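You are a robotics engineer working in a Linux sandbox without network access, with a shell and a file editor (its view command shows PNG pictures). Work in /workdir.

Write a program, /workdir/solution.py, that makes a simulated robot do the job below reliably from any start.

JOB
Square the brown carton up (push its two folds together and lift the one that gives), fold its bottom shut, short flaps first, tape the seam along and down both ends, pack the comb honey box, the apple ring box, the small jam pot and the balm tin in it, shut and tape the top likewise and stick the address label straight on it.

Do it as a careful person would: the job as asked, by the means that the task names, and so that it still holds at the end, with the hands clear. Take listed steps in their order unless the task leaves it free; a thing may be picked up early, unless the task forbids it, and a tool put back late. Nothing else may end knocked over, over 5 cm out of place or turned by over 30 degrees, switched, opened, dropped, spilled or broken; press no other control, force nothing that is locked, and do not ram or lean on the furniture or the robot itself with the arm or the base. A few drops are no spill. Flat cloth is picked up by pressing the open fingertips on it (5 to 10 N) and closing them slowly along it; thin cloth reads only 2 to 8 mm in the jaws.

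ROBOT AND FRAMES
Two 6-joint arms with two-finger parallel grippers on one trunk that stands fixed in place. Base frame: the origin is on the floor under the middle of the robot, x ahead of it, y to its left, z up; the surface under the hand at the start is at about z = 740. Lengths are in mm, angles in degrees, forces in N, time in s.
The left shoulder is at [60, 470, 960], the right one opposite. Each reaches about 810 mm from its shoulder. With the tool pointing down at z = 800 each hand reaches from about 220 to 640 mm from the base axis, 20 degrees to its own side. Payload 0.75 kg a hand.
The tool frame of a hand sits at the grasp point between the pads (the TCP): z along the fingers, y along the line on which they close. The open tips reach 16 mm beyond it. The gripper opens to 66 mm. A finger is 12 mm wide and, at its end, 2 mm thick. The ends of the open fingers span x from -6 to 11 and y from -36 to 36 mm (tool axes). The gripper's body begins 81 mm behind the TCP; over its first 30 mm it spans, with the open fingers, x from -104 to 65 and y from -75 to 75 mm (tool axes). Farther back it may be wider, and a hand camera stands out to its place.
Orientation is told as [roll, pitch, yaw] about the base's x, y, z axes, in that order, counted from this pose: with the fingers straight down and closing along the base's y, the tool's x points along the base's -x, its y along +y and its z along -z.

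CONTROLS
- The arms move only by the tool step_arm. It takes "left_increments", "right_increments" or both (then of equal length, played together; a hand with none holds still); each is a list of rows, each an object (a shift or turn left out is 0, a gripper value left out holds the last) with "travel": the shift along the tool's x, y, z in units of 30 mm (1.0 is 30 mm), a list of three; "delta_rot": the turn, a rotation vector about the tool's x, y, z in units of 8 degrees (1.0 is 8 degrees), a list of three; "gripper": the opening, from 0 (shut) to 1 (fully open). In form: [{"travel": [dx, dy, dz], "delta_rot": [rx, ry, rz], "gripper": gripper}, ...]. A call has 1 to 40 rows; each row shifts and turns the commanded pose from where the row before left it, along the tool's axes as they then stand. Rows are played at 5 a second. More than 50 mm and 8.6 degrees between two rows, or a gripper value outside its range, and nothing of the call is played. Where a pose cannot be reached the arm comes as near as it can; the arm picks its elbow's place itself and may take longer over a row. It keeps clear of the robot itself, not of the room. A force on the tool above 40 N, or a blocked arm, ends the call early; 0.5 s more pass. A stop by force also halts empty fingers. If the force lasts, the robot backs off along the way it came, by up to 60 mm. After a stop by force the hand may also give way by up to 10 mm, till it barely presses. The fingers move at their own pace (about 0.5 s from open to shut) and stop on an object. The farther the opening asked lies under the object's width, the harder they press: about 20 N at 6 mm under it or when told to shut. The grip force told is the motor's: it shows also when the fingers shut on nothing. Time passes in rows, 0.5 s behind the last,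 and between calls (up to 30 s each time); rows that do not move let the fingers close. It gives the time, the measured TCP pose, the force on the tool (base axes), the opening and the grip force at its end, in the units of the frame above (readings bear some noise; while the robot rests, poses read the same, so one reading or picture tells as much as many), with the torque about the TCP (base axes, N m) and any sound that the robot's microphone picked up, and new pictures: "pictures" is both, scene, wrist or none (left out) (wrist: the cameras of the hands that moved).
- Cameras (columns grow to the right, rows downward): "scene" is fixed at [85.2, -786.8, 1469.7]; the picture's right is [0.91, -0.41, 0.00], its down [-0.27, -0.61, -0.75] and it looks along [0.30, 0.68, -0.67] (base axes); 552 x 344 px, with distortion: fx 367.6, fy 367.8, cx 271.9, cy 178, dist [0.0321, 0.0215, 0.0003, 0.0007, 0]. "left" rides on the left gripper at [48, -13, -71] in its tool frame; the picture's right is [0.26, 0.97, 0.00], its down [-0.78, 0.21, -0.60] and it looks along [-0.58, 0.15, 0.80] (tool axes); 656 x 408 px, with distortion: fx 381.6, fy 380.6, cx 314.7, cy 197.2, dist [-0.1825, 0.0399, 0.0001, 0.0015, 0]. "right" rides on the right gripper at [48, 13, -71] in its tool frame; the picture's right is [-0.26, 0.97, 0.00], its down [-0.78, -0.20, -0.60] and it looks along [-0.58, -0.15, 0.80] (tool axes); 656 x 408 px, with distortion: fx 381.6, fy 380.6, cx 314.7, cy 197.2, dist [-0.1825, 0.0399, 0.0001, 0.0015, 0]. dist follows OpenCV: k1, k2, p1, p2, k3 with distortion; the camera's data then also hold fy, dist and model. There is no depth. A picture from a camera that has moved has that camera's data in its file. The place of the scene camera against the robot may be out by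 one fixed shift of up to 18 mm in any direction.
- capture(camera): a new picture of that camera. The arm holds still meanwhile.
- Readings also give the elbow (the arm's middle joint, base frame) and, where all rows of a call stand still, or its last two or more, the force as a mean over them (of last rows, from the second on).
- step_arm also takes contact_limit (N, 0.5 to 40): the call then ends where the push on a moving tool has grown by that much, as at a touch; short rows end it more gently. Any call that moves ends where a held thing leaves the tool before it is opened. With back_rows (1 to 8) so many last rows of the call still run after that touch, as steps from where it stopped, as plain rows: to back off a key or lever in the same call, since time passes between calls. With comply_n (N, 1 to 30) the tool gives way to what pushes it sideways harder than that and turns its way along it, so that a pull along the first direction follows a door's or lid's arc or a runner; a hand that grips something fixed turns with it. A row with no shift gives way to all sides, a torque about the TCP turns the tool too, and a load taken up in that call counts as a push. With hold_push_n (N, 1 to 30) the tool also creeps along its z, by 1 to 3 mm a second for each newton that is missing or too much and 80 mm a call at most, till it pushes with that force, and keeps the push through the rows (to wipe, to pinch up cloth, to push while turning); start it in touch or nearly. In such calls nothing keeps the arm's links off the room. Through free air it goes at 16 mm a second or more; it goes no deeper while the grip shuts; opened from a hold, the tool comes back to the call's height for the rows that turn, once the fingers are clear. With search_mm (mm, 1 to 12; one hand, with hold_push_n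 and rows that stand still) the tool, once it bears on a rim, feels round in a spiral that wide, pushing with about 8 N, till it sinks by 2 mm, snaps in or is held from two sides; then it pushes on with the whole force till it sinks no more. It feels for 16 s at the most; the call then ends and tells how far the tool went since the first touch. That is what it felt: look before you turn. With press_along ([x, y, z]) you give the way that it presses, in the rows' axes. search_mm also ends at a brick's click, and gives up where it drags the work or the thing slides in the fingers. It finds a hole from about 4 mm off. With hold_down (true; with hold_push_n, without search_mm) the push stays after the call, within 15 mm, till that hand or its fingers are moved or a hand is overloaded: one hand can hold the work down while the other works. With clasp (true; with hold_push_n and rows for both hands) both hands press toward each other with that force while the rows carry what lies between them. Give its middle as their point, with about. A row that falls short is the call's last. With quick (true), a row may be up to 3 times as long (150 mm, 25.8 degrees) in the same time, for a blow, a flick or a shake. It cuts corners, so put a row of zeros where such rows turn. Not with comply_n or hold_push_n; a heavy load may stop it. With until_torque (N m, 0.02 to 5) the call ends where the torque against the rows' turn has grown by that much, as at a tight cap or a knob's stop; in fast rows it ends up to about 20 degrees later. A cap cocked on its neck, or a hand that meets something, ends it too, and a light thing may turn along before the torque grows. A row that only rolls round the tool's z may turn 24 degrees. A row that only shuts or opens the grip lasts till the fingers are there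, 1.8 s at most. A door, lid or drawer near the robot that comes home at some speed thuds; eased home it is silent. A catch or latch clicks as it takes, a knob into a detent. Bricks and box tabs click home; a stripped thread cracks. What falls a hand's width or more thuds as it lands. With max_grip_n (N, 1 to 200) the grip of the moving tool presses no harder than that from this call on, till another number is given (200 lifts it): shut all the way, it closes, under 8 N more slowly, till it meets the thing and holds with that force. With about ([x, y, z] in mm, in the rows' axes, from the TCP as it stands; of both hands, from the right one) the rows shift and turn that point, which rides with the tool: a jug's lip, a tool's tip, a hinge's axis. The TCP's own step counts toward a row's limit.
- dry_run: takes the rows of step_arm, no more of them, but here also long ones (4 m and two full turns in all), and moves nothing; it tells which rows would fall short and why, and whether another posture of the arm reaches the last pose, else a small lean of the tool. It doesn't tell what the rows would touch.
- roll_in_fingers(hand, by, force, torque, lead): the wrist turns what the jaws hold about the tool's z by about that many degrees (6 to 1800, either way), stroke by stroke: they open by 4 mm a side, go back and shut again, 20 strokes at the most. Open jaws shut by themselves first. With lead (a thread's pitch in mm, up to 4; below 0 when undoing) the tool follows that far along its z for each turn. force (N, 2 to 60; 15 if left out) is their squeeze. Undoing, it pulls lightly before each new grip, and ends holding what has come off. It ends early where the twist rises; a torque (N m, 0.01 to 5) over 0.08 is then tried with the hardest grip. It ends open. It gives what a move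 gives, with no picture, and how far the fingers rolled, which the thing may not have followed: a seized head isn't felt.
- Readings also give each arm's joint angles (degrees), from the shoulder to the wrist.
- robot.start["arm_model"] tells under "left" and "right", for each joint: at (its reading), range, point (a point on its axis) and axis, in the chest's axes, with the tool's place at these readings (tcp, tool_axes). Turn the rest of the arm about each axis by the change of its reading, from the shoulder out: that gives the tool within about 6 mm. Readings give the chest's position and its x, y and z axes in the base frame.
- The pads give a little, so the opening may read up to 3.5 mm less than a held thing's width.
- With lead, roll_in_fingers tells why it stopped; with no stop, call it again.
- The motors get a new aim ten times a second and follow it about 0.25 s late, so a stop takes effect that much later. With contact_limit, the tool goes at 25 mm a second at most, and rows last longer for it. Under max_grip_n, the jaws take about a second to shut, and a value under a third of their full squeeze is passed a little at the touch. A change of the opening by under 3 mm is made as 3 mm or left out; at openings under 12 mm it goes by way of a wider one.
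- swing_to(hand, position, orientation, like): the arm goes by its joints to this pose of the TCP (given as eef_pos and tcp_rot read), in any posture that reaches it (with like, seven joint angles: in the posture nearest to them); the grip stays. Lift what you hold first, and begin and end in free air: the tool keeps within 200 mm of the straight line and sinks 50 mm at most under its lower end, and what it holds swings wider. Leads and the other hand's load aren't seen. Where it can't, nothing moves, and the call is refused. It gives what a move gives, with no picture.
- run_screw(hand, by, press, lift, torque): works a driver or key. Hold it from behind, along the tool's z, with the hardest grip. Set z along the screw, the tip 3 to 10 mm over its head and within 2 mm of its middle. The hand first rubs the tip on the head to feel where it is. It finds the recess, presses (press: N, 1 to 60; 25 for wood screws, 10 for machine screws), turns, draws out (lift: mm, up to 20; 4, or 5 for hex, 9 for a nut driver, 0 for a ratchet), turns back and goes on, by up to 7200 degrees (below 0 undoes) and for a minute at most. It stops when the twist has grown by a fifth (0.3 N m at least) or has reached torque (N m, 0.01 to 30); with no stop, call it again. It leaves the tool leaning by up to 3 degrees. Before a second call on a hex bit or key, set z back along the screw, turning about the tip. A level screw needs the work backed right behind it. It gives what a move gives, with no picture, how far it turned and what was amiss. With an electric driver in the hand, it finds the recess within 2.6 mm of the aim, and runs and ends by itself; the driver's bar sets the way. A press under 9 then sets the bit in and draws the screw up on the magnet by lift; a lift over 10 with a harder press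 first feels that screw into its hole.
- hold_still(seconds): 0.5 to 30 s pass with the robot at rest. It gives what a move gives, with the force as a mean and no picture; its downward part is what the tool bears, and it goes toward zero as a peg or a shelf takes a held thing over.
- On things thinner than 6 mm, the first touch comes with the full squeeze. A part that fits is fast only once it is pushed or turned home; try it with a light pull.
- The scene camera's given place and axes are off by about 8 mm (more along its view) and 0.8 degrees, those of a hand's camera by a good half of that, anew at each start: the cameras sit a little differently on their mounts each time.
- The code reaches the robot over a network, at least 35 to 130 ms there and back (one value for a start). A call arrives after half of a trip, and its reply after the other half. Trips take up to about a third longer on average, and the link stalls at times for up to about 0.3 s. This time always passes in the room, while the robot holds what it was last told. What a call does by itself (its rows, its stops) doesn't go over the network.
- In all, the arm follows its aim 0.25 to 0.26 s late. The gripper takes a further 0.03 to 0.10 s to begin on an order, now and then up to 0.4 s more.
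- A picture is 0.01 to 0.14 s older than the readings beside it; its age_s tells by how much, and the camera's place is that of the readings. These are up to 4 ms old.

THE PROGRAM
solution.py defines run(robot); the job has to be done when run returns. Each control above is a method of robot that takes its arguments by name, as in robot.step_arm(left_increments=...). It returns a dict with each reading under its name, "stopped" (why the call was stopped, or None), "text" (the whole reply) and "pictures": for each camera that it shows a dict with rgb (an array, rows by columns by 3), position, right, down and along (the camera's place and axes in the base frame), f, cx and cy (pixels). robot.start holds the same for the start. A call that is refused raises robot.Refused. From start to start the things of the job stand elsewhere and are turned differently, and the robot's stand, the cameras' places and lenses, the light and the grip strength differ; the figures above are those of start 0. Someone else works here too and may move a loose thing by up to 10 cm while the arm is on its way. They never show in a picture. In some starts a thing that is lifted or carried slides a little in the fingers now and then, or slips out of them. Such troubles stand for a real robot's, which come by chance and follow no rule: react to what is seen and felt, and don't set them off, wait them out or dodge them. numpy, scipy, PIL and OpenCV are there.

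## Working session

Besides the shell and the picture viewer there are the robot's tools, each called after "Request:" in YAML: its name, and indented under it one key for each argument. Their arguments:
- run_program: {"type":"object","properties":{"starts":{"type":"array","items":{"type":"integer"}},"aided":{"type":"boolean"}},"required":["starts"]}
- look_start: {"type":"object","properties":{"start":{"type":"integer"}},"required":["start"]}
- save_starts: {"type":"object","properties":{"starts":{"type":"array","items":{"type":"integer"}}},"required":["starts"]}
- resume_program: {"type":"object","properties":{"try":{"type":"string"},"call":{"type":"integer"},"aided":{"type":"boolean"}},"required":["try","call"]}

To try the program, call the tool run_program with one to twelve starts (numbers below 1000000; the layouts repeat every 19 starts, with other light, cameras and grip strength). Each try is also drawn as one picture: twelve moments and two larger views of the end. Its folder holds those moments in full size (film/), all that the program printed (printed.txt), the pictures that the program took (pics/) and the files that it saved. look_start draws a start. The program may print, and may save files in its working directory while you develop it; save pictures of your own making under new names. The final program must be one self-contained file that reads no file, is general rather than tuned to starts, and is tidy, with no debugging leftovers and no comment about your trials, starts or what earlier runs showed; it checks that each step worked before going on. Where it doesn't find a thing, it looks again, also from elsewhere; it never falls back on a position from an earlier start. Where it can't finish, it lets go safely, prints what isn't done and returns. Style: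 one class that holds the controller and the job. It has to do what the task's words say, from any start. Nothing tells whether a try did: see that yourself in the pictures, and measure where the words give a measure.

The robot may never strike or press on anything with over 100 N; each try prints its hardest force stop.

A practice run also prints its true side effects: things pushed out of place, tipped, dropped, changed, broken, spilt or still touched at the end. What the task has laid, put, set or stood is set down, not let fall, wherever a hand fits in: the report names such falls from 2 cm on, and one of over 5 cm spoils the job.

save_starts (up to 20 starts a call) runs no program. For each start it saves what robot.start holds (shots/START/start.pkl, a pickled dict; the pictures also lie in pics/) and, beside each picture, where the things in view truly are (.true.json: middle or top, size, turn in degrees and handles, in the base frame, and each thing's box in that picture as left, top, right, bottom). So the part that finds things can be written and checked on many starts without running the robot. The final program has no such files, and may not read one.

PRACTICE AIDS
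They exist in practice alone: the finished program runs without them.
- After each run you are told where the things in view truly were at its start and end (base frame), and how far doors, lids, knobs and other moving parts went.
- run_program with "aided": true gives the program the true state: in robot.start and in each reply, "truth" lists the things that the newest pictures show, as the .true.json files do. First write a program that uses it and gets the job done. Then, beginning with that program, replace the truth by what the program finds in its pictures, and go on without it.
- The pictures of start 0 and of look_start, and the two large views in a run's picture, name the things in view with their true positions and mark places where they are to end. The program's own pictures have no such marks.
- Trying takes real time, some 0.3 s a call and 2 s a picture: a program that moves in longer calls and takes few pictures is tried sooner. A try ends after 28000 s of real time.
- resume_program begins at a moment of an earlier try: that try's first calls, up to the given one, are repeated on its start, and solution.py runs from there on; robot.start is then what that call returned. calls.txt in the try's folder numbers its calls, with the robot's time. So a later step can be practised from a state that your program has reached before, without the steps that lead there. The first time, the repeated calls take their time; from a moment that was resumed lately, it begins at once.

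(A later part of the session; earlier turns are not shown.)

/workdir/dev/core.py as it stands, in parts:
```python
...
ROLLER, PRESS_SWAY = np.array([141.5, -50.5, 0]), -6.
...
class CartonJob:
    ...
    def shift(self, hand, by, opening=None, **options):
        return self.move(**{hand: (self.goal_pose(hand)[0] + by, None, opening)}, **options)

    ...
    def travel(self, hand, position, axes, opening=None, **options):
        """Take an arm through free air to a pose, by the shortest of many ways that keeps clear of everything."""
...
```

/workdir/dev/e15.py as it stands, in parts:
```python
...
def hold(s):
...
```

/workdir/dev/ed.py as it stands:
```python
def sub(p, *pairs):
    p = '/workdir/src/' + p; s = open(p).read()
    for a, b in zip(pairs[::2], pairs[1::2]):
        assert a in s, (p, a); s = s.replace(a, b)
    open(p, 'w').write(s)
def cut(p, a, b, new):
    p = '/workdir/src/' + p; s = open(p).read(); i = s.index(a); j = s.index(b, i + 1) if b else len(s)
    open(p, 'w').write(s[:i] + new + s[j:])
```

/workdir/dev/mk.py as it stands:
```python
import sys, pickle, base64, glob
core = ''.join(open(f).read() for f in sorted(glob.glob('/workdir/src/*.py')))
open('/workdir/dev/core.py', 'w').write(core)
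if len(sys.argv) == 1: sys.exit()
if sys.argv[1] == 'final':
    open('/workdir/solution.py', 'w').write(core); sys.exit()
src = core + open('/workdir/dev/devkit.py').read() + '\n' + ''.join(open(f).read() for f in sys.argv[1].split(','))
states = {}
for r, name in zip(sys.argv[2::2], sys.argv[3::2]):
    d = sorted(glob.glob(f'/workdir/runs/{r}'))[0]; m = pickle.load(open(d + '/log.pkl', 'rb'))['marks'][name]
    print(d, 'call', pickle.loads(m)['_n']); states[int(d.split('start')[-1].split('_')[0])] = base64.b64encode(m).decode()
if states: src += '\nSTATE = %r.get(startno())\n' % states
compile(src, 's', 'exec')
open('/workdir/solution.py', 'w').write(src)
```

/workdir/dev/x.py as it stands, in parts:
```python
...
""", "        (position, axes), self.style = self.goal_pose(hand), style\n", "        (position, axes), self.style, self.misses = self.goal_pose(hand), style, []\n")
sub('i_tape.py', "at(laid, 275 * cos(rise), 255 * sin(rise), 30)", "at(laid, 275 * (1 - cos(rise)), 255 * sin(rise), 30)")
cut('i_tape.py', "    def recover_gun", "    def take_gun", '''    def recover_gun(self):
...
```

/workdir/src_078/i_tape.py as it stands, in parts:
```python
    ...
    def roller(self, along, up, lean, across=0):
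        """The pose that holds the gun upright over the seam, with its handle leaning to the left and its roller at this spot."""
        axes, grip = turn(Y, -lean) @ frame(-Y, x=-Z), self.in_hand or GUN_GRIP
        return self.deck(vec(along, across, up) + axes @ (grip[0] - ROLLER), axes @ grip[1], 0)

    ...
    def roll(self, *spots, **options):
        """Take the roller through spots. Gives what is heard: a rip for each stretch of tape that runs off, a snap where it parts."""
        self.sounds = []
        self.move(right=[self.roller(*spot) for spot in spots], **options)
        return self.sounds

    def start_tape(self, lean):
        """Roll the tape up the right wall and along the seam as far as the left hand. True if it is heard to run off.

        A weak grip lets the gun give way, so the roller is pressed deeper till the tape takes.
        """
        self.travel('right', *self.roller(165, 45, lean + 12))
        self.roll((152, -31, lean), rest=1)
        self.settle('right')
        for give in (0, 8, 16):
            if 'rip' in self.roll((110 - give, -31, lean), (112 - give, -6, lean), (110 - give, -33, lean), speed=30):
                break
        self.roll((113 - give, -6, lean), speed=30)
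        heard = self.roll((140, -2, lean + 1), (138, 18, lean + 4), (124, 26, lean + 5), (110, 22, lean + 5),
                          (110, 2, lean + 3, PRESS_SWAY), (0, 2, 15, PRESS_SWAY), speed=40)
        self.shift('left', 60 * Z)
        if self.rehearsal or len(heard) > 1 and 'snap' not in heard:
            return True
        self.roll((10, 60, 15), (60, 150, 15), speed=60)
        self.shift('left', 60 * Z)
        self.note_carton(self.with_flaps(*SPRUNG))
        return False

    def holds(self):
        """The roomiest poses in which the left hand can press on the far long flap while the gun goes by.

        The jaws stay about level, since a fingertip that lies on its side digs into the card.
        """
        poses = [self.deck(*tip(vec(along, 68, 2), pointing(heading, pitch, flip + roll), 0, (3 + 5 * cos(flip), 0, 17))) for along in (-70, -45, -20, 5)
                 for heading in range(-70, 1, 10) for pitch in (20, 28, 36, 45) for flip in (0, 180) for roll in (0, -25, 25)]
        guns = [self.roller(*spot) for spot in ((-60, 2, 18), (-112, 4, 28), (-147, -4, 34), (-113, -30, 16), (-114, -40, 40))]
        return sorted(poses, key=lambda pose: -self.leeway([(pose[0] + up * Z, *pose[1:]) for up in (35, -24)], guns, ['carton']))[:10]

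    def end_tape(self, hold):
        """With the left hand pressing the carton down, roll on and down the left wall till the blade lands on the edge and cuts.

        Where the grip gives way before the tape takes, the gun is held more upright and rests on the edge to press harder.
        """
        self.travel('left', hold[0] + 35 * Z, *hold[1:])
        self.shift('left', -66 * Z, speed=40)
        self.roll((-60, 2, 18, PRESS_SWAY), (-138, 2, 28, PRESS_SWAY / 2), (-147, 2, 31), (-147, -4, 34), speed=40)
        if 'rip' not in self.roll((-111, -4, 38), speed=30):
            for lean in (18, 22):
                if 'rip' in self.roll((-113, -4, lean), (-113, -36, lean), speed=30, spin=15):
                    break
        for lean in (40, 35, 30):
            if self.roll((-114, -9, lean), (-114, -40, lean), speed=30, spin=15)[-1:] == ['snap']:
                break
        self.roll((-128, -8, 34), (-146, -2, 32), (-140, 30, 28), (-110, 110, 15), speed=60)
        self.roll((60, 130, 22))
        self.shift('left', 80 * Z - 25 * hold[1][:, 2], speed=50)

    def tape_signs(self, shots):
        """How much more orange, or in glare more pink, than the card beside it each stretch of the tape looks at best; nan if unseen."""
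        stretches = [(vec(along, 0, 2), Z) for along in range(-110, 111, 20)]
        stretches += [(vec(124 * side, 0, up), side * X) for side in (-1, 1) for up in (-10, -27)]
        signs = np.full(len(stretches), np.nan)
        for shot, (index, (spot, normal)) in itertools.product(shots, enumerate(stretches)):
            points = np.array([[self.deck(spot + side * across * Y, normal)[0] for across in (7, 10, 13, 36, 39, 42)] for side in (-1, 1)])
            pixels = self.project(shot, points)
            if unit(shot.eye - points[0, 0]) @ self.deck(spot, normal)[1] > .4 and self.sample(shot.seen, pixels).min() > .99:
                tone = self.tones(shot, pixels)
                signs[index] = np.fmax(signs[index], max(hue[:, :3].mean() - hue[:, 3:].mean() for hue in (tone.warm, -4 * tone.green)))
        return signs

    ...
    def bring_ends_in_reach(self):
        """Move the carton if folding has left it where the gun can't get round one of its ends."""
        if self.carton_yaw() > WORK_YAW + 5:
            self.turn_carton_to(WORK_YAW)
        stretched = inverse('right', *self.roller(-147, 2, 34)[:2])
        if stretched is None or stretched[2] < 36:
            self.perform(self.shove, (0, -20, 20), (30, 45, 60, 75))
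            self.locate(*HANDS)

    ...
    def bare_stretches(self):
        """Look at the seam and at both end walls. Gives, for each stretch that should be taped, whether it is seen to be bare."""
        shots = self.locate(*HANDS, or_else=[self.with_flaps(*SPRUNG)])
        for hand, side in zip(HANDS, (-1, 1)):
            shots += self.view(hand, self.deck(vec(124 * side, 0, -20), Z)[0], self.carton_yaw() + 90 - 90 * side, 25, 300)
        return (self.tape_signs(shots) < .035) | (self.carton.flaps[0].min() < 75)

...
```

```bash
cd /workdir/runs; for k in 133 138 139 141; do echo == $k; grep -A32 "T1" 079_start$k/out.txt | cut -c1-130 | head -30; done; grep "^  tape\|lags\| aim " 079_start*/out.txt | cut -c10-230
```

```text
== 133
  T1
    (-125, -4, 38) -> [-134 -7 -9] l34 h37 g22.4 [-5 1 -3] F [-1 1 -2] c [-1 0 -1] 
    (-118, -4, 38) -> [-135 -8 -14] l33 h37 g22.9 [-8 1 -6] F [-16 7 -5] c [-1 0 -1] 
    (-111, -4, 38) -> [-136 -6 -16] l31 h36 g23.1 [-10 1 -5] F [-16 7 -4] c [-1 0 -1] 
    (-104, -4, 38) -> [-137 -4 -19] l28 h36 g23.9 [-11 2 -4] F [-15 7 -4] c [-1 0 -1] 
    (-108, -12, 40) -> [-134 -4 -24] l31 h38 g23.9 [-7 4 -2] F [9 -5 -5] c [-1 0 -1] 
    (-108, -20, 40) -> [-139 -5 -26] l30 h39 g23.9 [-8 7 6] F [-4 0 4] c [-1 0 -1] 
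    (-108, -28, 40) -> [-136 -3 -25] l33 h39 g23.4 [-12 10 11] F [-5 0 8] c [-1 0 -1] 
    (-108, -36, 40) -> [-137 -4 -27] l33 h38 g23.1 [-16 12 15] F [-10 2 11] c [-1 0 -1] 
    (-108, -44, 40) -> [-137 -4 -28] l34 h38 g22.9 [-20 15 21] F [-13 3 13] c [-1 0 -1] 
  T2
    (-120, -4, 22) -> [-135 -1 -10] l18 h20 g22.6 [-10 1 -5] F [-13 7 -4] c [-1 0 -1] 
    (-113, -4, 22) -> [-135 1 -10] l16 h20 g22.9 [-12 1 -4] F [-14 7 -4] c [-1 0 -1] 
    (-113, -20, 22) -> [-136 -2 -16] l15 h20 g22.9 [-11 6 6] F [-5 0 4] c [-1 0 -1] 
    (-113, -36, 22) -> [-135 1 -16] l16 h20 g22.9 [-13 15 21] F [-6 0 14] c [-1 0 -1] 
    (-106, -36, 22) -> [-137 0 -16] l14 h19 g22.9 [-18 15 22] F [-13 7 8] c [-1 0 -1] 
    (-106, -38, 26) -> [-136 0 -17] l19 h24 g22.9 [-16 17 23] F [2 -4 10] c [-1 0 -1] 
    (-106, -40, 30) -> [-135 -1 -19] l23 h28 g22.9 [-17 17 24] F [1 -3 11] c [-1 0 -1] rS
    (-106, -42, 34) -> [-134 0 -20] l28 h32 g22.9 [-18 18 25] F [0 -3 12] c [-1 0 -1] 
    (-106, -44, 38) -> [-135 -1 -25] l31 h36 g22.9 [-19 17 23] F [0 -2 11] c [-1 0 -1] rS
  T3
    (-113, -4, 22) -> [-134 -2 -9] l16 h20 g22.9 [-11 1 -4] F [-14 7 -4] c [-1 0 -1] 
    (-113, -36, 22) -> [-136 1 -16] l16 h20 g22.9 [-13 17 21] F [-6 0 14] c [-1 0 -1] 
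    (-113, -29, 26) -> [-136 0 -17] l20 h24 g22.9 [-13 11 13] F [4 -3 4] c [-1 0 -1] 
    (-113, -22, 31) -> [-136 0 -20] l25 h29 g22.9 [-12 7 5] F [5 -4 -1] c [-1 0 -1] rSrS
    (-114, -15, 36) -> [-135 -2 -21] l30 h34 g22.9 [-11 5 -2] F [9 -6 -6] c [-1 0 -1] 
    (-114, -9, 40) -> [-135 -6 -16] l34 h38 g22.9 [-11 3 -2] F [8 -6 -5] c [-1 0 -1] 
    (-114, -20, 40) -> [-135 -4 -25] l34 h38 g22.9 [-11 4 0] F [-4 -1 2] c [-1 0 -1] 
    (-114, -30, 40) -> [-134 -3 -25] l35 h39 g22.9 [-10 8 9] F [-5 0 6] c [-1 0 -1] rS
    (-114, -40, 40) -> [-135 -4 -26] l36 h38 g22.6 [-15 12 16] F [-9 1 10] c [-1 0 -1] rS
== 138
  T1
    (-125, -4, 38) -> [-134 -6 -8] l36 h37 g21.8 [-6 -2 1] F [-4 3 0] c [2 0 -1] 
    (-118, -4, 38) -> [-135 -8 -13] l34 h36 g22.1 [-12 -2 -2] F [-17 6 -4] c [2 0 -1] 
    (-111, -4, 38) -> [-135 -9 -15] l32 h36 g22.5 [-14 -1 -2] F [-17 6 -5] c [2 0 -1] 
    (-104, -4, 38) -> [-137 -10 -17] l30 h36 g22.9 [-15 -1 -2] F [-17 6 -5] c [2 0 -1] 
    (-108, -12, 40) -> [-136 -8 -22] l32 h38 g23.1 [-10 -1 2] F [9 -6 -3] c [2 0 -1] rS
    (-108, -20, 40) -> [-135 -8 -21] l33 h38 g22.9 [-11 3 10] F [-6 1 6] c [2 0 -1] rS
    (-108, -28, 40) -> [-137 -10 -26] l33 h38 g22.7 [-16 5 12] F [-9 0 7] c [2 0 -1] 
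    (-108, -36, 40) -> [-135 -9 -26] l35 h38 g22.3 [-19 6 18] F [-12 1 12] c [2 0 -1] 
    (-108, -44, 40) -> [-134 -9 -26] l36 h38 g22.1 [-23 8 23] F [-13 1 15] c [2 0 -1] rS
  T2
    (-120, -4, 22) -> [-137 -11 -9] l19 h21 g21.8 [-10 -3 -1] F [-14 6 -3] c [2 0 -1] 
    (-113, -4, 22) -> [-135 -12 -9] l18 h20 g22.1 [-15 -4 0] F [-15 6 -2] c [2 0 -1] 
    (-113, -20, 22) -> [-136 -7 -16] l18 h20 g22.1 [-15 3 8] F [-7 0 6] c [2 0 -1] 
    (-113, -36, 22) -> [-138 -5 -16] l17 h20 g22.1 [-16 12 23] F [-10 2 16] c [2 0 -1] 
    (-106, -36, 22) -> [-136 -7 -16] l16 h19 g22.3 [-21 9 24] F [-15 5 8] c [2 0 -1] 
    (-106, -38, 26) -> [-136 -4 -18] l20 h24 g22.3 [-19 10 26] F [3 -5 10] c [2 0 -1] 
    (-106, -40, 30) -> [-135 -5 -20] l25 h28 g22.3 [-20 11 26] F [0 -4 11] c [2 0 -1] rS
    (-106, -42, 34) -> [-134 -5 -20] l29 h32 g22.3 [-20 12 27] F [0 -3 14] c [2 0 -1] 
    (-106, -44, 38) -> [-134 -6 -22] l33 h36 g22.1 [-22 12 28] F [0 -3 13] c [2 0 -1] 
  T3
    (-113, -4, 22) -> [-134 -8 -9] l18 h20 g22.1 [-14 -2 0] F [-14 7 -4] c [2 0 -1] 
    (-113, -36, 22) -> [-138 -4 -17] l17 h20 g22.1 [-15 12 23] F [-10 1 16] c [2 0 -1] 
    (-113, -29, 26) -> [-135 -4 -18] l22 h24 g22.1 [-15 7 15] F [4 -5 3] c [2 0 -1] 
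    (-113, -22, 31) -> [-134 -5 -19] l26 h29 g22.1 [-14 3 7] F [6 -5 -1] c [2 0 -1] rS
    (-114, -15, 36) -> [-135 -8 -22] l31 h34 g22.3 [-12 -1 1] F [9 -5 -5] c [2 0 -1] 
    (-114, -9, 40) -> [-135 -9 -18] l34 h38 g22.3 [-12 -2 -2] F [10 -6 -5] c [2 0 -1] 
    (-114, -20, 40) -> [-135 -7 -26] l35 h38 g22.3 [-12 -1 1] F [-6 1 1] c [2 0 -1] 
    (-114, -30, 40) -> [-137 -6 -27] l35 h39 g22.3 [-12 4 11] F [-7 0 6] c [2 0 -1] 
    (-114, -40, 40) -> [-136 -6 -27] l36 h38 g21.8 [-17 7 17] F [-10 2 11] c [2 0 -1] rS
== 139
  T1
    (-125, -4, 38) -> [-135 -6 -14] l34 h37 g22.3 [-5 -1 -4] F [-2 -1 -2] c [1 1 -1] 
    (-118, -4, 38) -> [-136 -5 -16] l32 h36 g22.3 [-11 -2 -5] F [-17 4 -4] c [1 1 -1] 
    (-111, -4, 38) -> [-135 -4 -16] l31 h36 g22.8 [-13 -2 -4] F [-17 6 -5] c [1 1 -1] r
    (-104, -4, 38) -> [-137 -5 -20] l28 h35 g23.1 [-14 -3 -5] F [-17 5 -4] c [1 1 -1] r
    (-108, -12, 40) -> [-135 -5 -21] l31 h38 g23.3 [-10 2 2] F [7 -6 -2] c [1 1 -1] S
    (-108, -20, 40) -> [-136 -3 -22] l32 h38 g23.3 [-10 7 10] F [-7 1 8] c [1 1 -1] 
    (-108, -28, 40) -> [-135 -4 -21] l33 h39 g23.1 [-12 10 17] F [-9 1 12] c [1 1 -1] 
    (-108, -36, 40) -> [-136 -6 -26] l34 h38 g22.8 [-17 10 18] F [-11 -1 13] c [1 1 -1] 
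    (-108, -44, 40) -> [-135 -3 -27] l35 h38 g22.4 [-22 12 23] F [-16 1 17] c [1 1 -1] 
  T2
    (-120, -4, 22) -> [-136 -6 -13] l17 h21 g22.8 [-2 -1 -4] F [-12 6 -4] c [1 1 -1] 
    (-113, -4, 22) -> [-135 -8 -12] l16 h20 g22.8 [-10 -2 -3] F [-14 6 -4] c [1 1 -1] 
    (-113, -20, 22) -> [-138 -1 -16] l15 h20 g22.8 [-11 7 9] F [-7 0 8] c [1 1 -1] 
    (-113, -36, 22) -> [-137 0 -16] l16 h20 g22.8 [-12 15 24] F [-10 1 19] c [1 1 -1] 
    (-106, -36, 22) -> [-138 -2 -16] l14 h19 g22.6 [-18 13 24] F [-12 4 10] c [1 1 -1] 
    (-106, -38, 26) -> [-138 -3 -17] l19 h23 g22.8 [-18 13 25] F [1 -6 13] c [1 1 -1] 
    (-106, -40, 30) -> [-136 -1 -19] l23 h28 g22.8 [-17 14 26] F [0 -5 14] c [1 1 -1] 
    (-106, -42, 34) -> [-136 0 -21] l27 h32 g22.6 [-18 15 28] F [0 -3 15] c [1 1 -1] rS
    (-106, -44, 38) -> [-135 -2 -22] l32 h36 g22.4 [-21 16 28] F [-2 -3 15] c [1 1 -1] 
  T3
    (-113, -4, 22) -> [-136 -7 -11] l16 h20 g22.4 [-13 -2 -3] F [-15 6 -4] c [1 1 -1] 
    (-113, -36, 22) -> [-137 -3 -16] l16 h20 g22.4 [-14 14 23] F [-9 1 18] c [1 1 -1] 
    (-113, -29, 26) -> [-135 -2 -17] l21 h24 g22.4 [-13 10 16] F [2 -4 6] c [1 1 -1] 
    (-113, -22, 31) -> [-136 -3 -20] l25 h29 g22.4 [-12 7 8] F [4 -4 2] c [1 1 -1] rSrS
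    (-114, -15, 36) -> [-134 -4 -21] l30 h34 g22.4 [-11 3 1] F [7 -4 -3] c [1 1 -1] 
    (-114, -9, 40) -> [-135 -7 -20] l33 h37 g22.6 [-11 -1 -4] F [8 -5 -6] c [1 1 -1] 
    (-114, -20, 40) -> [-135 -6 -22] l34 h38 g22.6 [-11 4 5] F [-8 1 6] c [1 1 -1] 
    (-114, -30, 40) -> [-134 -7 -22] l35 h39 g22.4 [-11 10 14] F [-10 0 12] c [1 1 -1] 
    (-114, -40, 40) -> [-137 -8 -27] l36 h39 g22.1 [-14 10 17] F [-10 0 13] c [4 1 -1] 
== 141
  T1
    (-125, -4, 38) -> [-136 -9 -10] l35 h37 g22.1 [-6 1 -1] F [-4 1 0] c [2 0 -1] 
    (-118, -4, 38) -> [-134 -8 -14] l34 h37 g22.3 [-8 1 -2] F [-15 5 -5] c [2 0 -1] 
    (-111, -4, 38) -> [-134 -8 -17] l31 h36 g22.8 [-9 1 -3] F [-16 6 -4] c [2 0 -1] 
    (-104, -4, 38) -> [-134 -9 -19] l30 h36 g23.5 [-10 1 -3] F [-15 5 -4] c [2 0 -1] 
    (-108, -12, 40) -> [-134 -9 -24] l32 h39 g23.5 [-7 3 1] F [9 -6 -2] c [2 0 -1] 
    (-108, -20, 40) -> [-135 -7 -25] l32 h39 g23.5 [-8 6 9] F [-5 0 5] c [2 0 -1] 
    (-108, -28, 40) -> [-136 -7 -25] l33 h39 g23.3 [-11 10 15] F [-8 2 9] c [2 0 -1] rS
    (-108, -36, 40) -> [-135 -8 -26] l35 h39 g22.8 [-16 10 19] F [-11 -1 12] c [2 0 -1] 
    (-108, -44, 40) -> [-135 -8 -26] l36 h38 g22.6 [-21 13 24] F [-15 0 16] c [2 0 -1] rS
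  T2
    (-120, -4, 22) -> [-135 -11 -10] l19 h21 g22.1 [-8 0 -2] F [-12 6 -4] c [2 0 -1] 
    (-113, -4, 22) -> [-136 -8 -10] l17 h20 g22.3 [-11 0 -1] F [-13 5 -5] c [2 0 -1] 
    (-113, -20, 22) -> [-136 -7 -16] l17 h20 g22.3 [-11 6 9] F [-4 0 6] c [2 0 -1] 
    (-113, -36, 22) -> [-137 -8 -16] l17 h20 g22.3 [-13 15 24] F [-7 0 16] c [2 0 -1] 
    (-106, -36, 22) -> [-136 -7 -16] l16 h19 g22.3 [-19 12 24] F [-13 2 10] c [2 0 -1] 
    (-106, -38, 26) -> [-135 -8 -17] l20 h24 g22.3 [-19 15 26] F [1 -5 12] c [2 0 -1] 
    (-106, -40, 30) -> [-136 -8 -19] l24 h27 g22.3 [-19 16 26] F [1 -4 13] c [2 0 -1] rS
    (-106, -42, 34) -> [-135 -9 -20] l29 h31 g22.3 [-20 17 28] F [0 -3 14] c [2 0 -1] 
    (-106, -44, 38) -> [-135 -8 -25] l33 h35 g22.3 [-21 15 24] F [-2 -4 13] c [3 0 -1] rS
  T3
    (-113, -4, 22) -> [-136 -12 -9] l17 h20 g22.3 [-10 0 -1] F [-12 5 -5] c [3 0 -1] 
    (-113, -36, 22) -> [-137 -8 -16] l18 h20 g22.3 [-14 16 23] F [-10 2 18] c [3 0 -1] 
    (-113, -29, 26) -> [-136 -7 -18] l21 h24 g22.1 [-13 11 15] F [3 -3 4] c [3 0 -1] 
    (-113, -22, 31) -> [-136 -8 -19] l26 h29 g22.1 [-13 8 7] F [5 -5 0] c [3 0 -1] rS
    (-114, -15, 36) -> [-136 -10 -23] l31 h34 g22.3 [-10 3 -1] F [9 -5 -6] c [3 0 -1] 
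    (-114, -9, 40) -> [-136 -12 -18] l34 h38 g22.6 [-9 1 -3] F [8 -5 -5] c [3 0 -1] 
    (-114, -20, 40) -> [-135 -11 -25] l35 h39 g22.6 [-9 4 2] F [-6 1 4] c [3 0 -1] 
    (-114, -30, 40) -> [-135 -10 -25] l36 h39 g22.3 [-11 8 11] F [-7 -1 8] c [3 0 -1] 
    (-114, -40, 40) -> [-136 -10 -27] l37 h39 g22.1 [-15 12 18] F [-12 0 12] c [3 0 -1] rS
133/out.txt:  #119 aim [4 2 5] [-1 -1 1] seen [50 11 104] true [57 14 99] [53 90 53 90]
133/out.txt:  lags -3,2,1 13,3,7 15,4,7rr 9,1,1 9,7,13rr 4,4,13rrrr 1,5,12r 10,8,24r 12,11,20r 12,11,21 -2,1,-2S -4,2,-0
133/out.txt:  tape 30 30 31 31 31 31 31 31 31 31 31 30 -0 -0 22 20
133/out.txt:  #172 aim [4 2 4] [-0 -2 1] seen [52 15 107] true [59 16 102] [90 90 90 90]
133/out.txt:  lags -2,3,2 12,3,5r 8,-1,-3 9,7,13rr 6,4,11rrrr 3,4,9r 10,9,23r 11,10,22r 12,11,20 -4,2,-2S -3,1,-1
133/out.txt:  tape 30 30 31 31 31 31 31 32 30 30 31 30 0 0 22 21
133/out.txt:  #222 aim [5 2 3] [0 -1 1] seen [54 10 105] true [60 10 100] [90 90 90 90]
133/out.txt:  lags -1,3,0 14,3,6r 10,-0,-1 10,9,13rr 6,5,11rrrr 5,5,10r 11,9,22r 12,10,20 11,10,19 -1,2,-2S -2,2,0
133/out.txt:  tape 31 30 31 31 31 31 32 31 30 30 30 30 -0 0 23 21
133/out.txt:  #493 aim [0 1 3] [-1 0 0] seen [57 5 99] true [63 6 100] [54 90 52 90]
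133/out.txt:  lags -2,8,2 14,4,4r 10,2,-2r 5,12,10rrr -1,3,-2rrr -9,1,-5 -11,18,22S -12,15,21 -15,12,17rSrS
133/out.txt:  lags -2,4,-4 -5,5,-2
133/out.txt:  tape 30 30 30 32 31 31 32 31 31 31 31 33 29 29 24 24
136/out.txt:  #135 aim [1 2 2] [1 -1 1] seen [54 5 100] true [59 6 97] [51 90 52 90]
136/out.txt:  lags -2,1,-0 15,2,6rr 11,-1,0 8,8,15rrr -3,-1,-0rrr -13,-1,-5 -11,17,28S -15,14,26 -17,10,19rSrS -4,2,-2 -4,3,-0
136/out.txt:  tape 29 31 31 32 31 32 32 31 31 31 31 31 2 29 23 22
136/out.txt:  #181 aim [-1 1 1] [0 -2 1] seen [54 10 98] true [56 11 96] [90 90 90 90]
136/out.txt:  lags -3,3,1 15,2,6rr 12,-1,0r 6,9,14rrr -3,-0,-0rrr -13,0,-5 -11,17,26S -14,14,24 -17,10,16rSrSrS -4,2,-2 -4,2,-1
136/out.txt:  tape 28 31 32 32 31 32 31 32 31 31 31 31 1 30 20 19
136/out.txt:  #229 aim [-0 1 1] [0 -2 0] seen [55 10 98] true [60 12 95] [90 90 90 90]
136/out.txt:  lags -3,3,-1 15,2,6rr 11,0,-1r 6,12,14rrr -3,1,-1rrr -14,1,-6 -13,18,27S -15,15,25 -18,11,18rSrS -4,2,-3 -4,2,-2
136/out.txt:  tape 29 31 31 31 31 31 32 31 31 31 30 31 31 29 21 20
136/out.txt:  #500 aim [-1 2 3] [0 -2 1] seen [55 6 100] true [59 9 98] [51 90 52 90]
136/out.txt:  lags -1,2,4 15,2,6rr 10,-1,-0r 5,7,14rrr -4,-2,1rrr -14,-3,-4 -15,14,27S -16,11,25 -15,10,21rSrS
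136/out.txt:  lags -3,-1,-1 -4,-1,1
136/out.txt:  tape 31 30 31 31 31 31 32 32 31 31 31 34 28 29 21 21
137/out.txt:  #132 aim [-0 2 -2] [-1 -2 -0] seen [57 4 101] true [62 6 97] [52 90 51 90]
137/out.txt:  lags -0,3,1 19,3,6rr 14,-1,0 9,9,14rrr -2,-1,1rrr -13,-4,-5r -15,9,21SrS -4,2,2 -3,1,-1
137/out.txt:  tape 32 32 32 32 33 33 33 32 32 31 31 32 32 31 25 24
137/out.txt:  #409 aim [1 3 1] [-1 -1 0] seen [53 5 103] true [58 6 99] [53 90 50 90]
137/out.txt:  lags -1,1,5 16,1,7rr 10,-3,1 6,8,15rrr -3,-0,3rrr -12,-2,-1 -13,15,27rS -15,10,20rS
137/out.txt:  lags -3,-0,1 -4,-1,3
137/out.txt:  tape 32 32 33 34 33 33 33 33 33 33 32 34 30 30 21 20
138/out.txt:  #103 aim False []
138/out.txt:  #116 aim [-1 0 8] [0 -4 0] seen [57 21 100] true [60 19 96] [54 90 51 90]
138/out.txt:  lags -3,2,1 16,3,8rr 10,-2,-1 8,7,15rrr -1,-2,0rrr -14,-2,-4 -11,15,26S -14,13,24rS -17,9,19rSrS -2,-1,-2 -3,0,1
138/out.txt:  tape 29 29 30 30 32 32 32 31 31 31 31 32 22 21 25 24
138/out.txt:  #371 aim [-1 0 5] [0 -2 0] seen [58 10 101] true [59 8 98] [54 90 51 90]
138/out.txt:  lags -3,3,5 15,1,6rrr 11,-4,0r 4,7,14rrr -4,-2,1rrr -15,-2,-2 -17,15,25S -17,10,23 -17,7,19rSrS
138/out.txt:  lags -4,-1,0 -7,-1,0
138/out.txt:  tape 29 30 30 31 31 31 31 32 32 32 32 33 5 22 20 20
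139/out.txt:  #107 aim [2 2 1] [-0 -3 0] seen [56 12 101] true [59 15 98] [52 90 53 90]
139/out.txt:  lags -2,2,1 15,4,6rr 11,-2,-1 10,8,14rrr -1,-2,-2rrrr -15,-1,-5 -11,13,26S -13,13,25 -17,9,19rSrS -2,0,-1 -3,-0,-3
139/out.txt:  tape 31 31 31 32 31 31 32 31 31 31 31 32 31 29 23 22
139/out.txt:  #339 aim [4 2 1] [1 -3 0] seen [58 10 103] true [61 13 101] [52 90 54 90]
139/out.txt:  lags 0,4,3 17,2,3rr 12,-2,-2 9,10,13rrr -2,-0,-1rrr -12,-2,-4r -16,10,19rS
139/out.txt:  lags 2,-2,-6rS -2,1,-2
139/out.txt:  tape 31 31 31 32 32 31 32 31 31 31 31 34 26 27 18 18
141/out.txt:  #118 aim [1 1 2] [0 -0 -0] seen [56 3 102] true [59 5 99] [53 90 51 90]
141/out.txt:  lags -2,1,2 15,3,6r 8,0,0 6,8,14rrr -3,-0,1rrr -10,-1,-3r -14,9,19S -3,2,-0 -2,2,0
141/out.txt:  tape 30 31 31 32 33 32 33 33 31 32 31 31 34 0 24 22
141/out.txt:  #163 aim [3 3 2] [1 -1 1] seen [52 5 104] true [62 5 98] [90 90 90 90]
141/out.txt:  lags -1,2,2 13,0,7 16,3,7 14,2,8 8,-0,2 10,7,14rr 5,4,10rrrrr 1,3,9r 8,8,22r 15,9,24r 16,12,26 -3,0,-1S -4,-0,1
141/out.txt:  tape 29 30 32 32 32 32 33 33 32 31 32 32 34 0 21 19
141/out.txt:  #212 aim [2 2 4] [1 -4 1] seen [52 17 104] true [60 19 98] [90 90 90 90]
141/out.txt:  lags 0,2,1 13,2,6 15,2,7r 7,0,0 10,8,13rr 5,3,9rrrr 3,4,8r 10,8,20r 12,9,20 12,11,20 -2,1,-1S -3,-1,-0
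141/out.txt:  tape 29 31 31 32 32 32 32 32 31 32 32 32 34 1 23 21
141/out.txt:  #465 aim [1 1 8] [-1 -4 0] seen [60 22 102] true [63 24 100] [53 90 52 90]
141/out.txt:  lags -1,3,3 12,4,5r 8,1,-1r 6,11,15rrr -2,0,1rrr -8,1,-2 -12,17,26S -15,15,25rS -16,12,20rSrSrS
141/out.txt:  lags -0,1,-3 -2,3,-1
141/out.txt:  tape 30 31 32 33 33 33 33 32 33 33 33 33 31 31 21 19
142/out.txt:  #120 aim [3 1 5] [0 -2 0] seen [55 10 103] true [59 12 100] [52 90 52 90]
142/out.txt:  lags -1,1,2 16,2,6rr 11,-1,0r 8,9,15rrr -3,-1,-0rrr -13,-2,-3 -11,14,26S -14,12,24 -17,8,18rSrS -5,1,0 -5,-1,0
142/out.txt:  tape 31 31 32 32 31 31 32 31 31 30 31 31 29 29 22 22
142/out.txt:  #338 aim [4 1 6] [1 -1 -0] seen [60 7 105] true [60 8 104] [52 90 51 90]
142/out.txt:  lags -1,1,3 16,2,6rr 12,-1,1r 4,6,14rrr -2,-1,3rrr -19,-3,-2r -20,-2,1rS
142/out.txt:  lags 1,-2,-1 -2,0,1
142/out.txt:  tape 31 31 31 32 32 31 32 31 32 31 31 34 29 28 22 21
143/out.txt:  #134 aim [-2 -3 7] [1 -2 -1] seen [63 14 102] true [61 17 102] [53 90 52 90]
143/out.txt:  lags -2,2,3 14,1,5rr 10,-3,0 4,4,12rrr -2,-3,0rrr -12,-3,-4r -14,8,15SrS -3,-1,-0 -5,-1,2
143/out.txt:  tape 31 32 32 32 32 32 32 32 32 31 31 32 30 31 24 23
143/out.txt:  #374 aim [-1 -1 5] [0 -1 -1] seen [63 9 99] true [61 13 101] [53 90 53 90]
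143/out.txt:  lags -1,4,3 13,2,4rr 10,-4,-2 4,6,11rrr -2,-3,1rrr -11,-2,-4r -10,5,13SrS
143/out.txt:  lags -2,-2,-2 -4,0,-0
143/out.txt:  tape 32 31 32 33 33 33 32 32 33 32 32 33 28 29 21 20
144/out.txt:  #134 aim [-1 -1 2] [1 -0 -0] seen [60 3 100] true [61 6 99] [52 90 51 90]
144/out.txt:  lags -1,2,2 14,2,4rr 10,-2,-0r 7,8,12rrr -1,-1,-0rrr -9,-1,-3 -9,15,25S -13,13,22 -15,8,15rSrSrS -3,1,0 -4,1,0
144/out.txt:  tape 30 30 31 31 31 32 32 32 31 31 31 31 -0 31 22 20
144/out.txt:  #180 aim [-3 -1 1] [1 -2 -0] seen [62 6 97] true [60 7 97] [90 90 90 90]
144/out.txt:  lags -2,3,2 14,2,5rr 11,-1,-0 8,9,14rrr -3,1,-1rrr -9,-1,-4r -14,10,16SrSrS -4,3,-1 -5,2,0
144/out.txt:  tape 30 30 31 31 31 32 32 32 31 31 31 31 33 32 21 21
144/out.txt:  #406 aim False []
144/out.txt:  #418 aim [-2 -0 6] [1 -3 -0] seen [61 15 99] true [61 16 98] [52 90 51 90]
144/out.txt:  lags -2,2,2 13,1,4r 9,-1,-1 7,8,13rrr -1,-1,-0rrr -8,-2,-3 -11,15,23S -13,12,21 -12,9,16rSrS
144/out.txt:  lags -2,0,0 -3,1,0
144/out.txt:  tape 30 30 31 32 32 32 32 32 32 31 31 35 28 28 23 21
```

```bash
cd /workdir/dev; cat > p80.py <<'EOF'
from ed import *
sub('i_tape.py',
"""(110, 2, lean + 3, PRESS_SWAY), (0, 2, 15, PRESS_SWAY), speed=40)""",
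"""(110, 3, lean, PRESS_SWAY), (0, 3, 10, PRESS_SWAY), speed=40)""",
"""((-60, 2, 18), (-112, 4, 28), (-147, -4, 34), (-113, -30, 16), (-114, -40, 40))""",
"""((-60, 2, 10), (-147, -4, 12), (-112, -27, 12), (-146, -2, 32), (-114, -40, 40))""",
"""        return (self.tape_signs(shots) < .035) | (self.carton.flaps[0].min() < 75)""",
"""        return (self.tape_signs(shots) < [.035] * 12 + [.08] * 4) | (self.carton.flaps[0].min() < 75)""",
"""self.roller(-147, 2, 34)[:2]""", """self.roller(-147, 2, 34)[:2]""")
cut('i_tape.py', '    def end_tape(self, hold):', '    def tape_signs(', '''    def end_tape(self, hold):
        """With the left hand pressing the carton down, roll on and down the left wall till the blade lands on the edge and cuts.

        Tilting the gun over its blade presses the roller on the wall and takes it farther down.
        """
        self.travel('left', hold[0] + 35 * Z, *hold[1:])
        self.shift('left', -66 * Z, speed=40)
        self.roll((-60, 3, 10, PRESS_SWAY), (-138, 3, 10, PRESS_SWAY / 2), (-147, 2, 12), (-147, -4, 12, 5), speed=40)
        self.roll((-111, -4, 12, 5), speed=30)
        self.roll((-112, -27, 12, -2), speed=30)
        self.roll((-108, -33, 24, -3), speed=30, spin=15)
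        self.roll((-108, -39, 34, -3), (-112, -41, 40, -2), speed=30, spin=15)
        for lean in (40, 35, 30):
            if self.roll((-114, -9, lean, 3), (-114, -40, lean), speed=30, spin=15)[-1:] == ['snap']:
                break
        self.roll((-128, -8, 34), (-146, -2, 32), (-140, 30, 28), (-110, 110, 15), speed=60)
        self.roll((60, 130, 22))
        self.shift('left', 80 * Z - 25 * hold[1][:, 2], speed=50)

''')
EOF
python3 p80.py; cat devkit.py | head -120; python3 mk.py; (time N=5 python3 flow.py) 2>&1 | tail -30
```

```text
import pickle, base64, os, time, traceback
np.set_printoptions(precision=1, suppress=True, linewidth=220)
def print(*a):
    with open('out.txt', 'a') as f: f.write(re.sub(r'(?<=\S) +', ' ', ' '.join(str(x) for x in a)).replace('[ ', '[').replace('. ', ' ').replace('.]', ']') + '\n')
def startno(): return int(os.getcwd().split('start')[-1].split('_')[0].split('/')[0])
def cs(a): return np.cos(np.radians(a))
def sn(a): return np.sin(np.radians(a))
def RPY(*a): return Rotation.from_euler('xyz', a, degrees=True).as_matrix() @ TOOL_DOWN
class Proxy:
    def __init__(s, robot): s.r = robot; s.start = robot.start; s.Refused = robot.Refused; s.n = 0; s.log = []; s.T = {}; s.note(robot.start, 'start', {}, 0); s.job = None
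    def note(s, rep, name, kw, inc=1):
        s.n += inc
        for t in rep.get('truth') or []: s.T[t['name'].replace('brown carton ', '')] = {**t, '_n': s.n}
        s.log.append(dict(n=s.n, call=name, kw={k: (len(v) if k.endswith('ments') else v) for k, v in kw.items()}, rep={k: v for k, v in rep.items() if k not in ('pictures', 'truth', 'arm_model')}, T=dict(s.T)))
        for c, p in (rep.get('pictures') or {}).items(): cv2.imwrite(f'c{s.n:03d}_{c}.png', p['rgb'][..., ::-1])
        return rep
    def __getattr__(s, name): return lambda **kw: s.note(getattr(s.r, name)(**kw), name, kw)
class Dev(CartonJob):
    show = ''; gyaw = 0; gauge = np.zeros(3)
    def __init__(s, robot):
        s.shots = []; s.marks = {}
        if not STATE: super().__init__(Proxy(robot))
        else:
            s.robot = Proxy(robot)
            st = pickle.loads(base64.b64decode(STATE)); s.robot.n = st.pop('_n'); s.robot.T = {**{k: {**t, '_n': -1} for k, t in st.pop('_T').items()}, **s.robot.T}; s.__dict__.update(st)
            s.reading.update(robot.start); s.__dict__.setdefault('load', {h: [] for h in HANDS}); s.__dict__.setdefault('in_hand', None); s.rehearsal = None; s.sounds = []; s.misses = []
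            s.stand = s.boxes([block(*part) for part in STAND])
    @property
    def T(s): return s.robot.T
    def mark(s, name):
        st = {k: v for k, v in s.__dict__.items() if k not in ('robot', 'shots', 'marks', 'reading', 'tc')}
        st['reading'] = {k: v for k, v in s.reading.items() if k not in ('pictures', 'truth', 'arm_model', 'text')}
        s.marks[name] = pickle.dumps({**st, '_n': s.robot.n, '_T': s.T}); print(f'== {name} #{s.robot.n} {s.reading["clock"]:.0f}s cpu{time.process_time():.0f}')
    def develop(s, *a):
        s.shots.append(dict(args=(a[0], {**a[1], 'rgb': None}, *a[2:]), n=s.robot.n, T=dict(s.T))); return super().develop(*a)
    def W(s):
        c = [(T['_n'], 180 - T['now'] if k == 'back wall' else T['now']) for k, T in s.T.items() if k.endswith(' wall')]
        return 65.4 if fake() and max(c)[1] > 132 else round(max(c)[1], 1)
    def status(s):
        T = s.T; o = ''
        if 'C' in s.show and 'brown carton' in T: t = T['brown carton']; m, R = s.tc()[:2]; o += f"C{m.round().astype(int)} y{np.degrees(np.arctan2(R[1, 0], R[0, 0])):.0f} t{np.degrees(np.arccos(np.abs(R[2]).max())):.0f} W{s.W():.0f} "
        if 'G' in s.show and 'red tape gun' in T: t = T['red tape gun']; o += f"G{t['centre']} y{t['yaw']} t{t['tilt']} h{t['handles'][0]} "
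        for e in ('bottom', 'top'):
            if e[0] in s.show: o += e[0] + '[' + ' '.join(f"{w[0]}{T[f'{w} {e} flap']['now']:.0f}" for w in ('left', 'right', 'front', 'back') if f'{w} {e} flap' in T) + '] '
        return o
    def anchor(s, h):
        s.why = s.reading.get('stopped') or ' '.join(l[30:] for l in s.reading['text'].split('\n') if 'out of reach' in l) or getattr(s, 'why', None); super().anchor(h)
    def play(s, tracks, **kw):
        if s.rehearsal: return s.rehearse_rows(tracks)
        s.why = None; n0 = len(s.robot.log); ok = super().play(tracks, **kw); s.why = s.why or next((x["rep"]["stopped"][8:60] for x in s.robot.log[n0:] if x["rep"].get("stopped")), None); L = s.reading; o = f"#{s.robot.n} {L['clock']:.0f}s "
        s.robot.log[-1].update(aim=dict(s.aim), goal=dict(s.goal), drift=dict(s.drift), trim=dict(s.trim), offset=dict(s.offset), tracks={h: np.array([t[0] for t in tr]) for h, tr in tracks.items()})
        for h in tracks:
            p = s.pose(h)[0]; o += f"{h[0].upper()}{p.round().astype(int)} e{(p - s.goal_pose(h)[0]).round().astype(int)} F{s.force(h).round().astype(int)} g{s.opening(h):.0f} "
        o = ' '.join((o + (s.status() if kw.get('pictures') else '')).replace('.0,', ',').replace('.0]', ']').replace('.0 ', ' ').split()).replace('[ ', '[')
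        extra = [l for l in L['text'].split('\n') if any(w in l for w in ('short', 'sound', 'clear of', 'slid', 'left the'))]
        if ok and getattr(s, 'quiet', 0) and not extra and not (s.why and 'held thing' not in s.why): return ok
        print(o + (f" STOP {s.why[:110]}" if s.why else '') + (' ' + ' '.join(extra)[:160] if extra else '')); return ok
    def calibrate(s, shots):
        c = super().calibrate(shots); t = s.T.get('brown carton')
        if t and c is not None: s.gyaw = c[2] - t['yaw']; s.gauge = vec(*c[:2], 0) - turn(Z, s.gyaw) @ vec(*t['centre'][:2], 0)
        print('flat', c); return c
    def tplace(s, name):
        t = s.T.get({'tape gun': 'red tape gun', 'label feeder': 'address label'}.get(name, name))
        if not t: return None
        p = np.r_[s.true(t['centre'])[:2], t['yaw'] + s.gyaw + 90 * (name in ('label feeder', 'leaflet'))]
        return p - 107 * turn(Z, p[2])[:, 0] * (name == 'leaflet')
    def sight(s, name, shots, near=None):
        if fake(): return 1, s.places[name].copy()
        score, p = super().sight(name, shots, near); t = s.tplace(name); e = None if t is None else np.r_[(p - t)[:2], wrap((p - t)[2], 180) * (name not in ('balm tin', 'small jam pot'))]
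        if score < .55 or (e is not None and np.abs(e).max() > (25 if name == 'leaflet' else 4.5)) or not getattr(s, 'quiet', 0): print(f'  #{s.robot.n} find {name} {score:.2f}', p.round(), 'err', None if e is None else e.round())
        return score, p
    def true(s, p): return turn(Z, s.gyaw) @ vec(*p) + s.gauge
    def tpose(s, name): t = s.T[name]; return s.true(t['centre']), turn(Z, t['yaw'] + s.gyaw)
    def tc(s):
        """true carton: middle, axes, square, flaps"""
        T = s.T; sides = ('front', 'right', 'back', 'left'); sq = s.W()
        fl = np.array([[T.get(f'{w} {e} flap', {}).get('now', 0) for w in sides] for e in ('bottom', 'top')])
        so = s.carton_solids(vec(0, 0, 0), np.eye(3), sq, fl); names = [n for w in sides for n in ('brown carton' if w == 'front' else w + ' wall', w + ' bottom flap', w + ' top flap')]
        for back in (0, 1, 2, 3, 5, 99):
            top = max(T[n]['_n'] for n in names if n in T); use = [(x.mean(0), s.true(T[n]['centre'])) for n, x in zip(names, so) if n in T and T[n]['_n'] >= top - back]
            if len(use) > 3: break
        a, b = map(np.array, zip(*use)); R = Rotation.align_vectors(b - b.mean(0), a - a.mean(0))[0].as_matrix()
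        return b.mean(0) - R @ a.mean(0), R, sq, fl
    def pc(s):
        m, R, sq, fl = s.tc(); s.things['carton'] = s.carton_solids(m, R, sq, fl); print(f'   carton {m.round()} yaw {np.degrees(np.arctan2(R[1, 0], R[0, 0])):.1f} v {R[:, 1].round(2).tolist()} sq {sq} flaps(f r b l) {fl.round().astype(int).tolist()}'); return m, R, sq, fl
    def best_style(s, action, *c, **k):
        t = time.process_time(); r = super().best_style(action, *c, **k); print(f'  {action.__name__} room {r[0]:.0f} {[x for x in r[1] if np.isscalar(x)]}') if (r[0] < 6 or not getattr(s, 'quiet', 0)) and traceback.extract_stack()[-2].name == 'perform' else 0; return r
    def go(s, left=None, right=None, **kw):
        s.move_joints(*[None if t is None else [inverse(h, *w[:2]) for w in (t if isinstance(t, list) else [t])] for h, t in zip(HANDS, (left, right))], **kw)
    def peek(s, h, eye, target, up=None, off=10):
        best = None; d = unit(vec(*target) - eye)
        for a in range(0, 360, 10):
            R = frame(d, y=vec(.01, .02, 1)) @ turn(Z, a) @ turn(X, -off) @ s.mount[h][1].T; q = inverse(h, eye - R @ s.mount[h][0], R)
            if joint_margin(q) > 6:
                c = np.abs(q - s.goal[h])[3:].sum() + 4 * max(0, 900 - min(x[:, 2].min() for x in s.hand_solids(h, q, 66)))
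                if best is None or c < best[0]: best = c, q
        if best is None: return print('no view')
        s.move_joints(**{h: best[1]}, opening=OPEN); return s.look(h)[0]
    def dump(s):
        pickle.dump(dict(log=s.robot.log, marks=s.marks, shots=s.shots, mount=s.mount, balance=s.balance, offset=s.offset, mount_error=s.mount_error), open('log.pkl', 'wb'))
STATE = None
def run(robot):
    s = Dev(robot)
    try: exp(s)
    except Exception: print(traceback.format_exc()[-1200:])
    finally: s.dump()

def fake(): return 'fake' in os.getcwd()
def why(s, **poses):
    o = {}; B = []
    for h, p in poses.items():
        q = inverse(h, *p[:2])
        if q is None: o[h] = None; continue
        b = s.arm_balls(h, q, (p[2] if len(p) > 2 and p[2] is not None else s.opening(h))); B.append(b)
        o[h] = dict(q=q.round().astype(int).tolist(), stand=round(s.gap(b, s.stand) - 38), **{k: (round(s.gap(b[:8], s.boxes(v))), round(s.gap(b[8:], s.boxes(v)))) for k, v in s.things.items() if s.gap(b, s.boxes(v)) < 30})
    if len(B) == 2: d = np.linalg.norm(B[0][:, None, :3] - B[1][None, :, :3], axis=2) - B[0][:, 3:] - B[1][:, 3]; o['apart'] = round(d.min()), tuple(int(x) for x in np.unravel_index(d.argmin(), d.shape))
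    print(o)
def tcarton(s):
    m, R, sq, fl = s.tc()
0: nudge end_tape=1 [shut_and_tape_top: apart=-5@end_tape] 23s
1: slide[ 480 -635   15] nudge 21s
2: slide[ 380 -610   15] drag:carton[45.  0.  0.][8.] nudge 48s
3: drag:carton[45. 30.  0.][0.] nudge 43s
4: slide[ 430 -610   15] nudge 25s
5: nudge 29s
6: nudge [shut_and_tape_top: apart=-5@end_tape] 23s
7: slide[ 480 -610   15] nudge 24s
8: slide[ 405 -635   15] nudge 29s
9: nudge 25s
10: slide[ 380 -635    5] drag:carton[-30.   0.   0.][6.] nudge 40s
11: slide[ 380 -610   15] drag:carton[15.  0.  0.][0.] nudge 56s
12: slide[ 380 -610   15] drag:carton[45.  0.  0.][0.] nudge 53s
13: slide[ 380 -610   15] nudge 26s
14: slide[ 380 -660    5] drag:carton[45.  0.  0.][-8.] nudge 60s
15: drag:carton[-30.   0.   0.][6.] nudge 46s
16: drag:carton[60. 30.  0.][-13.] nudge drag:comb honey box[ 30. -18.   0.][] 66s
17: drag:carton[90. 60.  0.][-21.] nudge end_tape=1 58s
18: nudge drag:apple ring box[-30.  18.   0.][] end_tape=1 [shut_and_tape_top: apart=-5@end_tape] 30s

real	7m4.637s
user	12m5.215s
sys	0m0.788s
```

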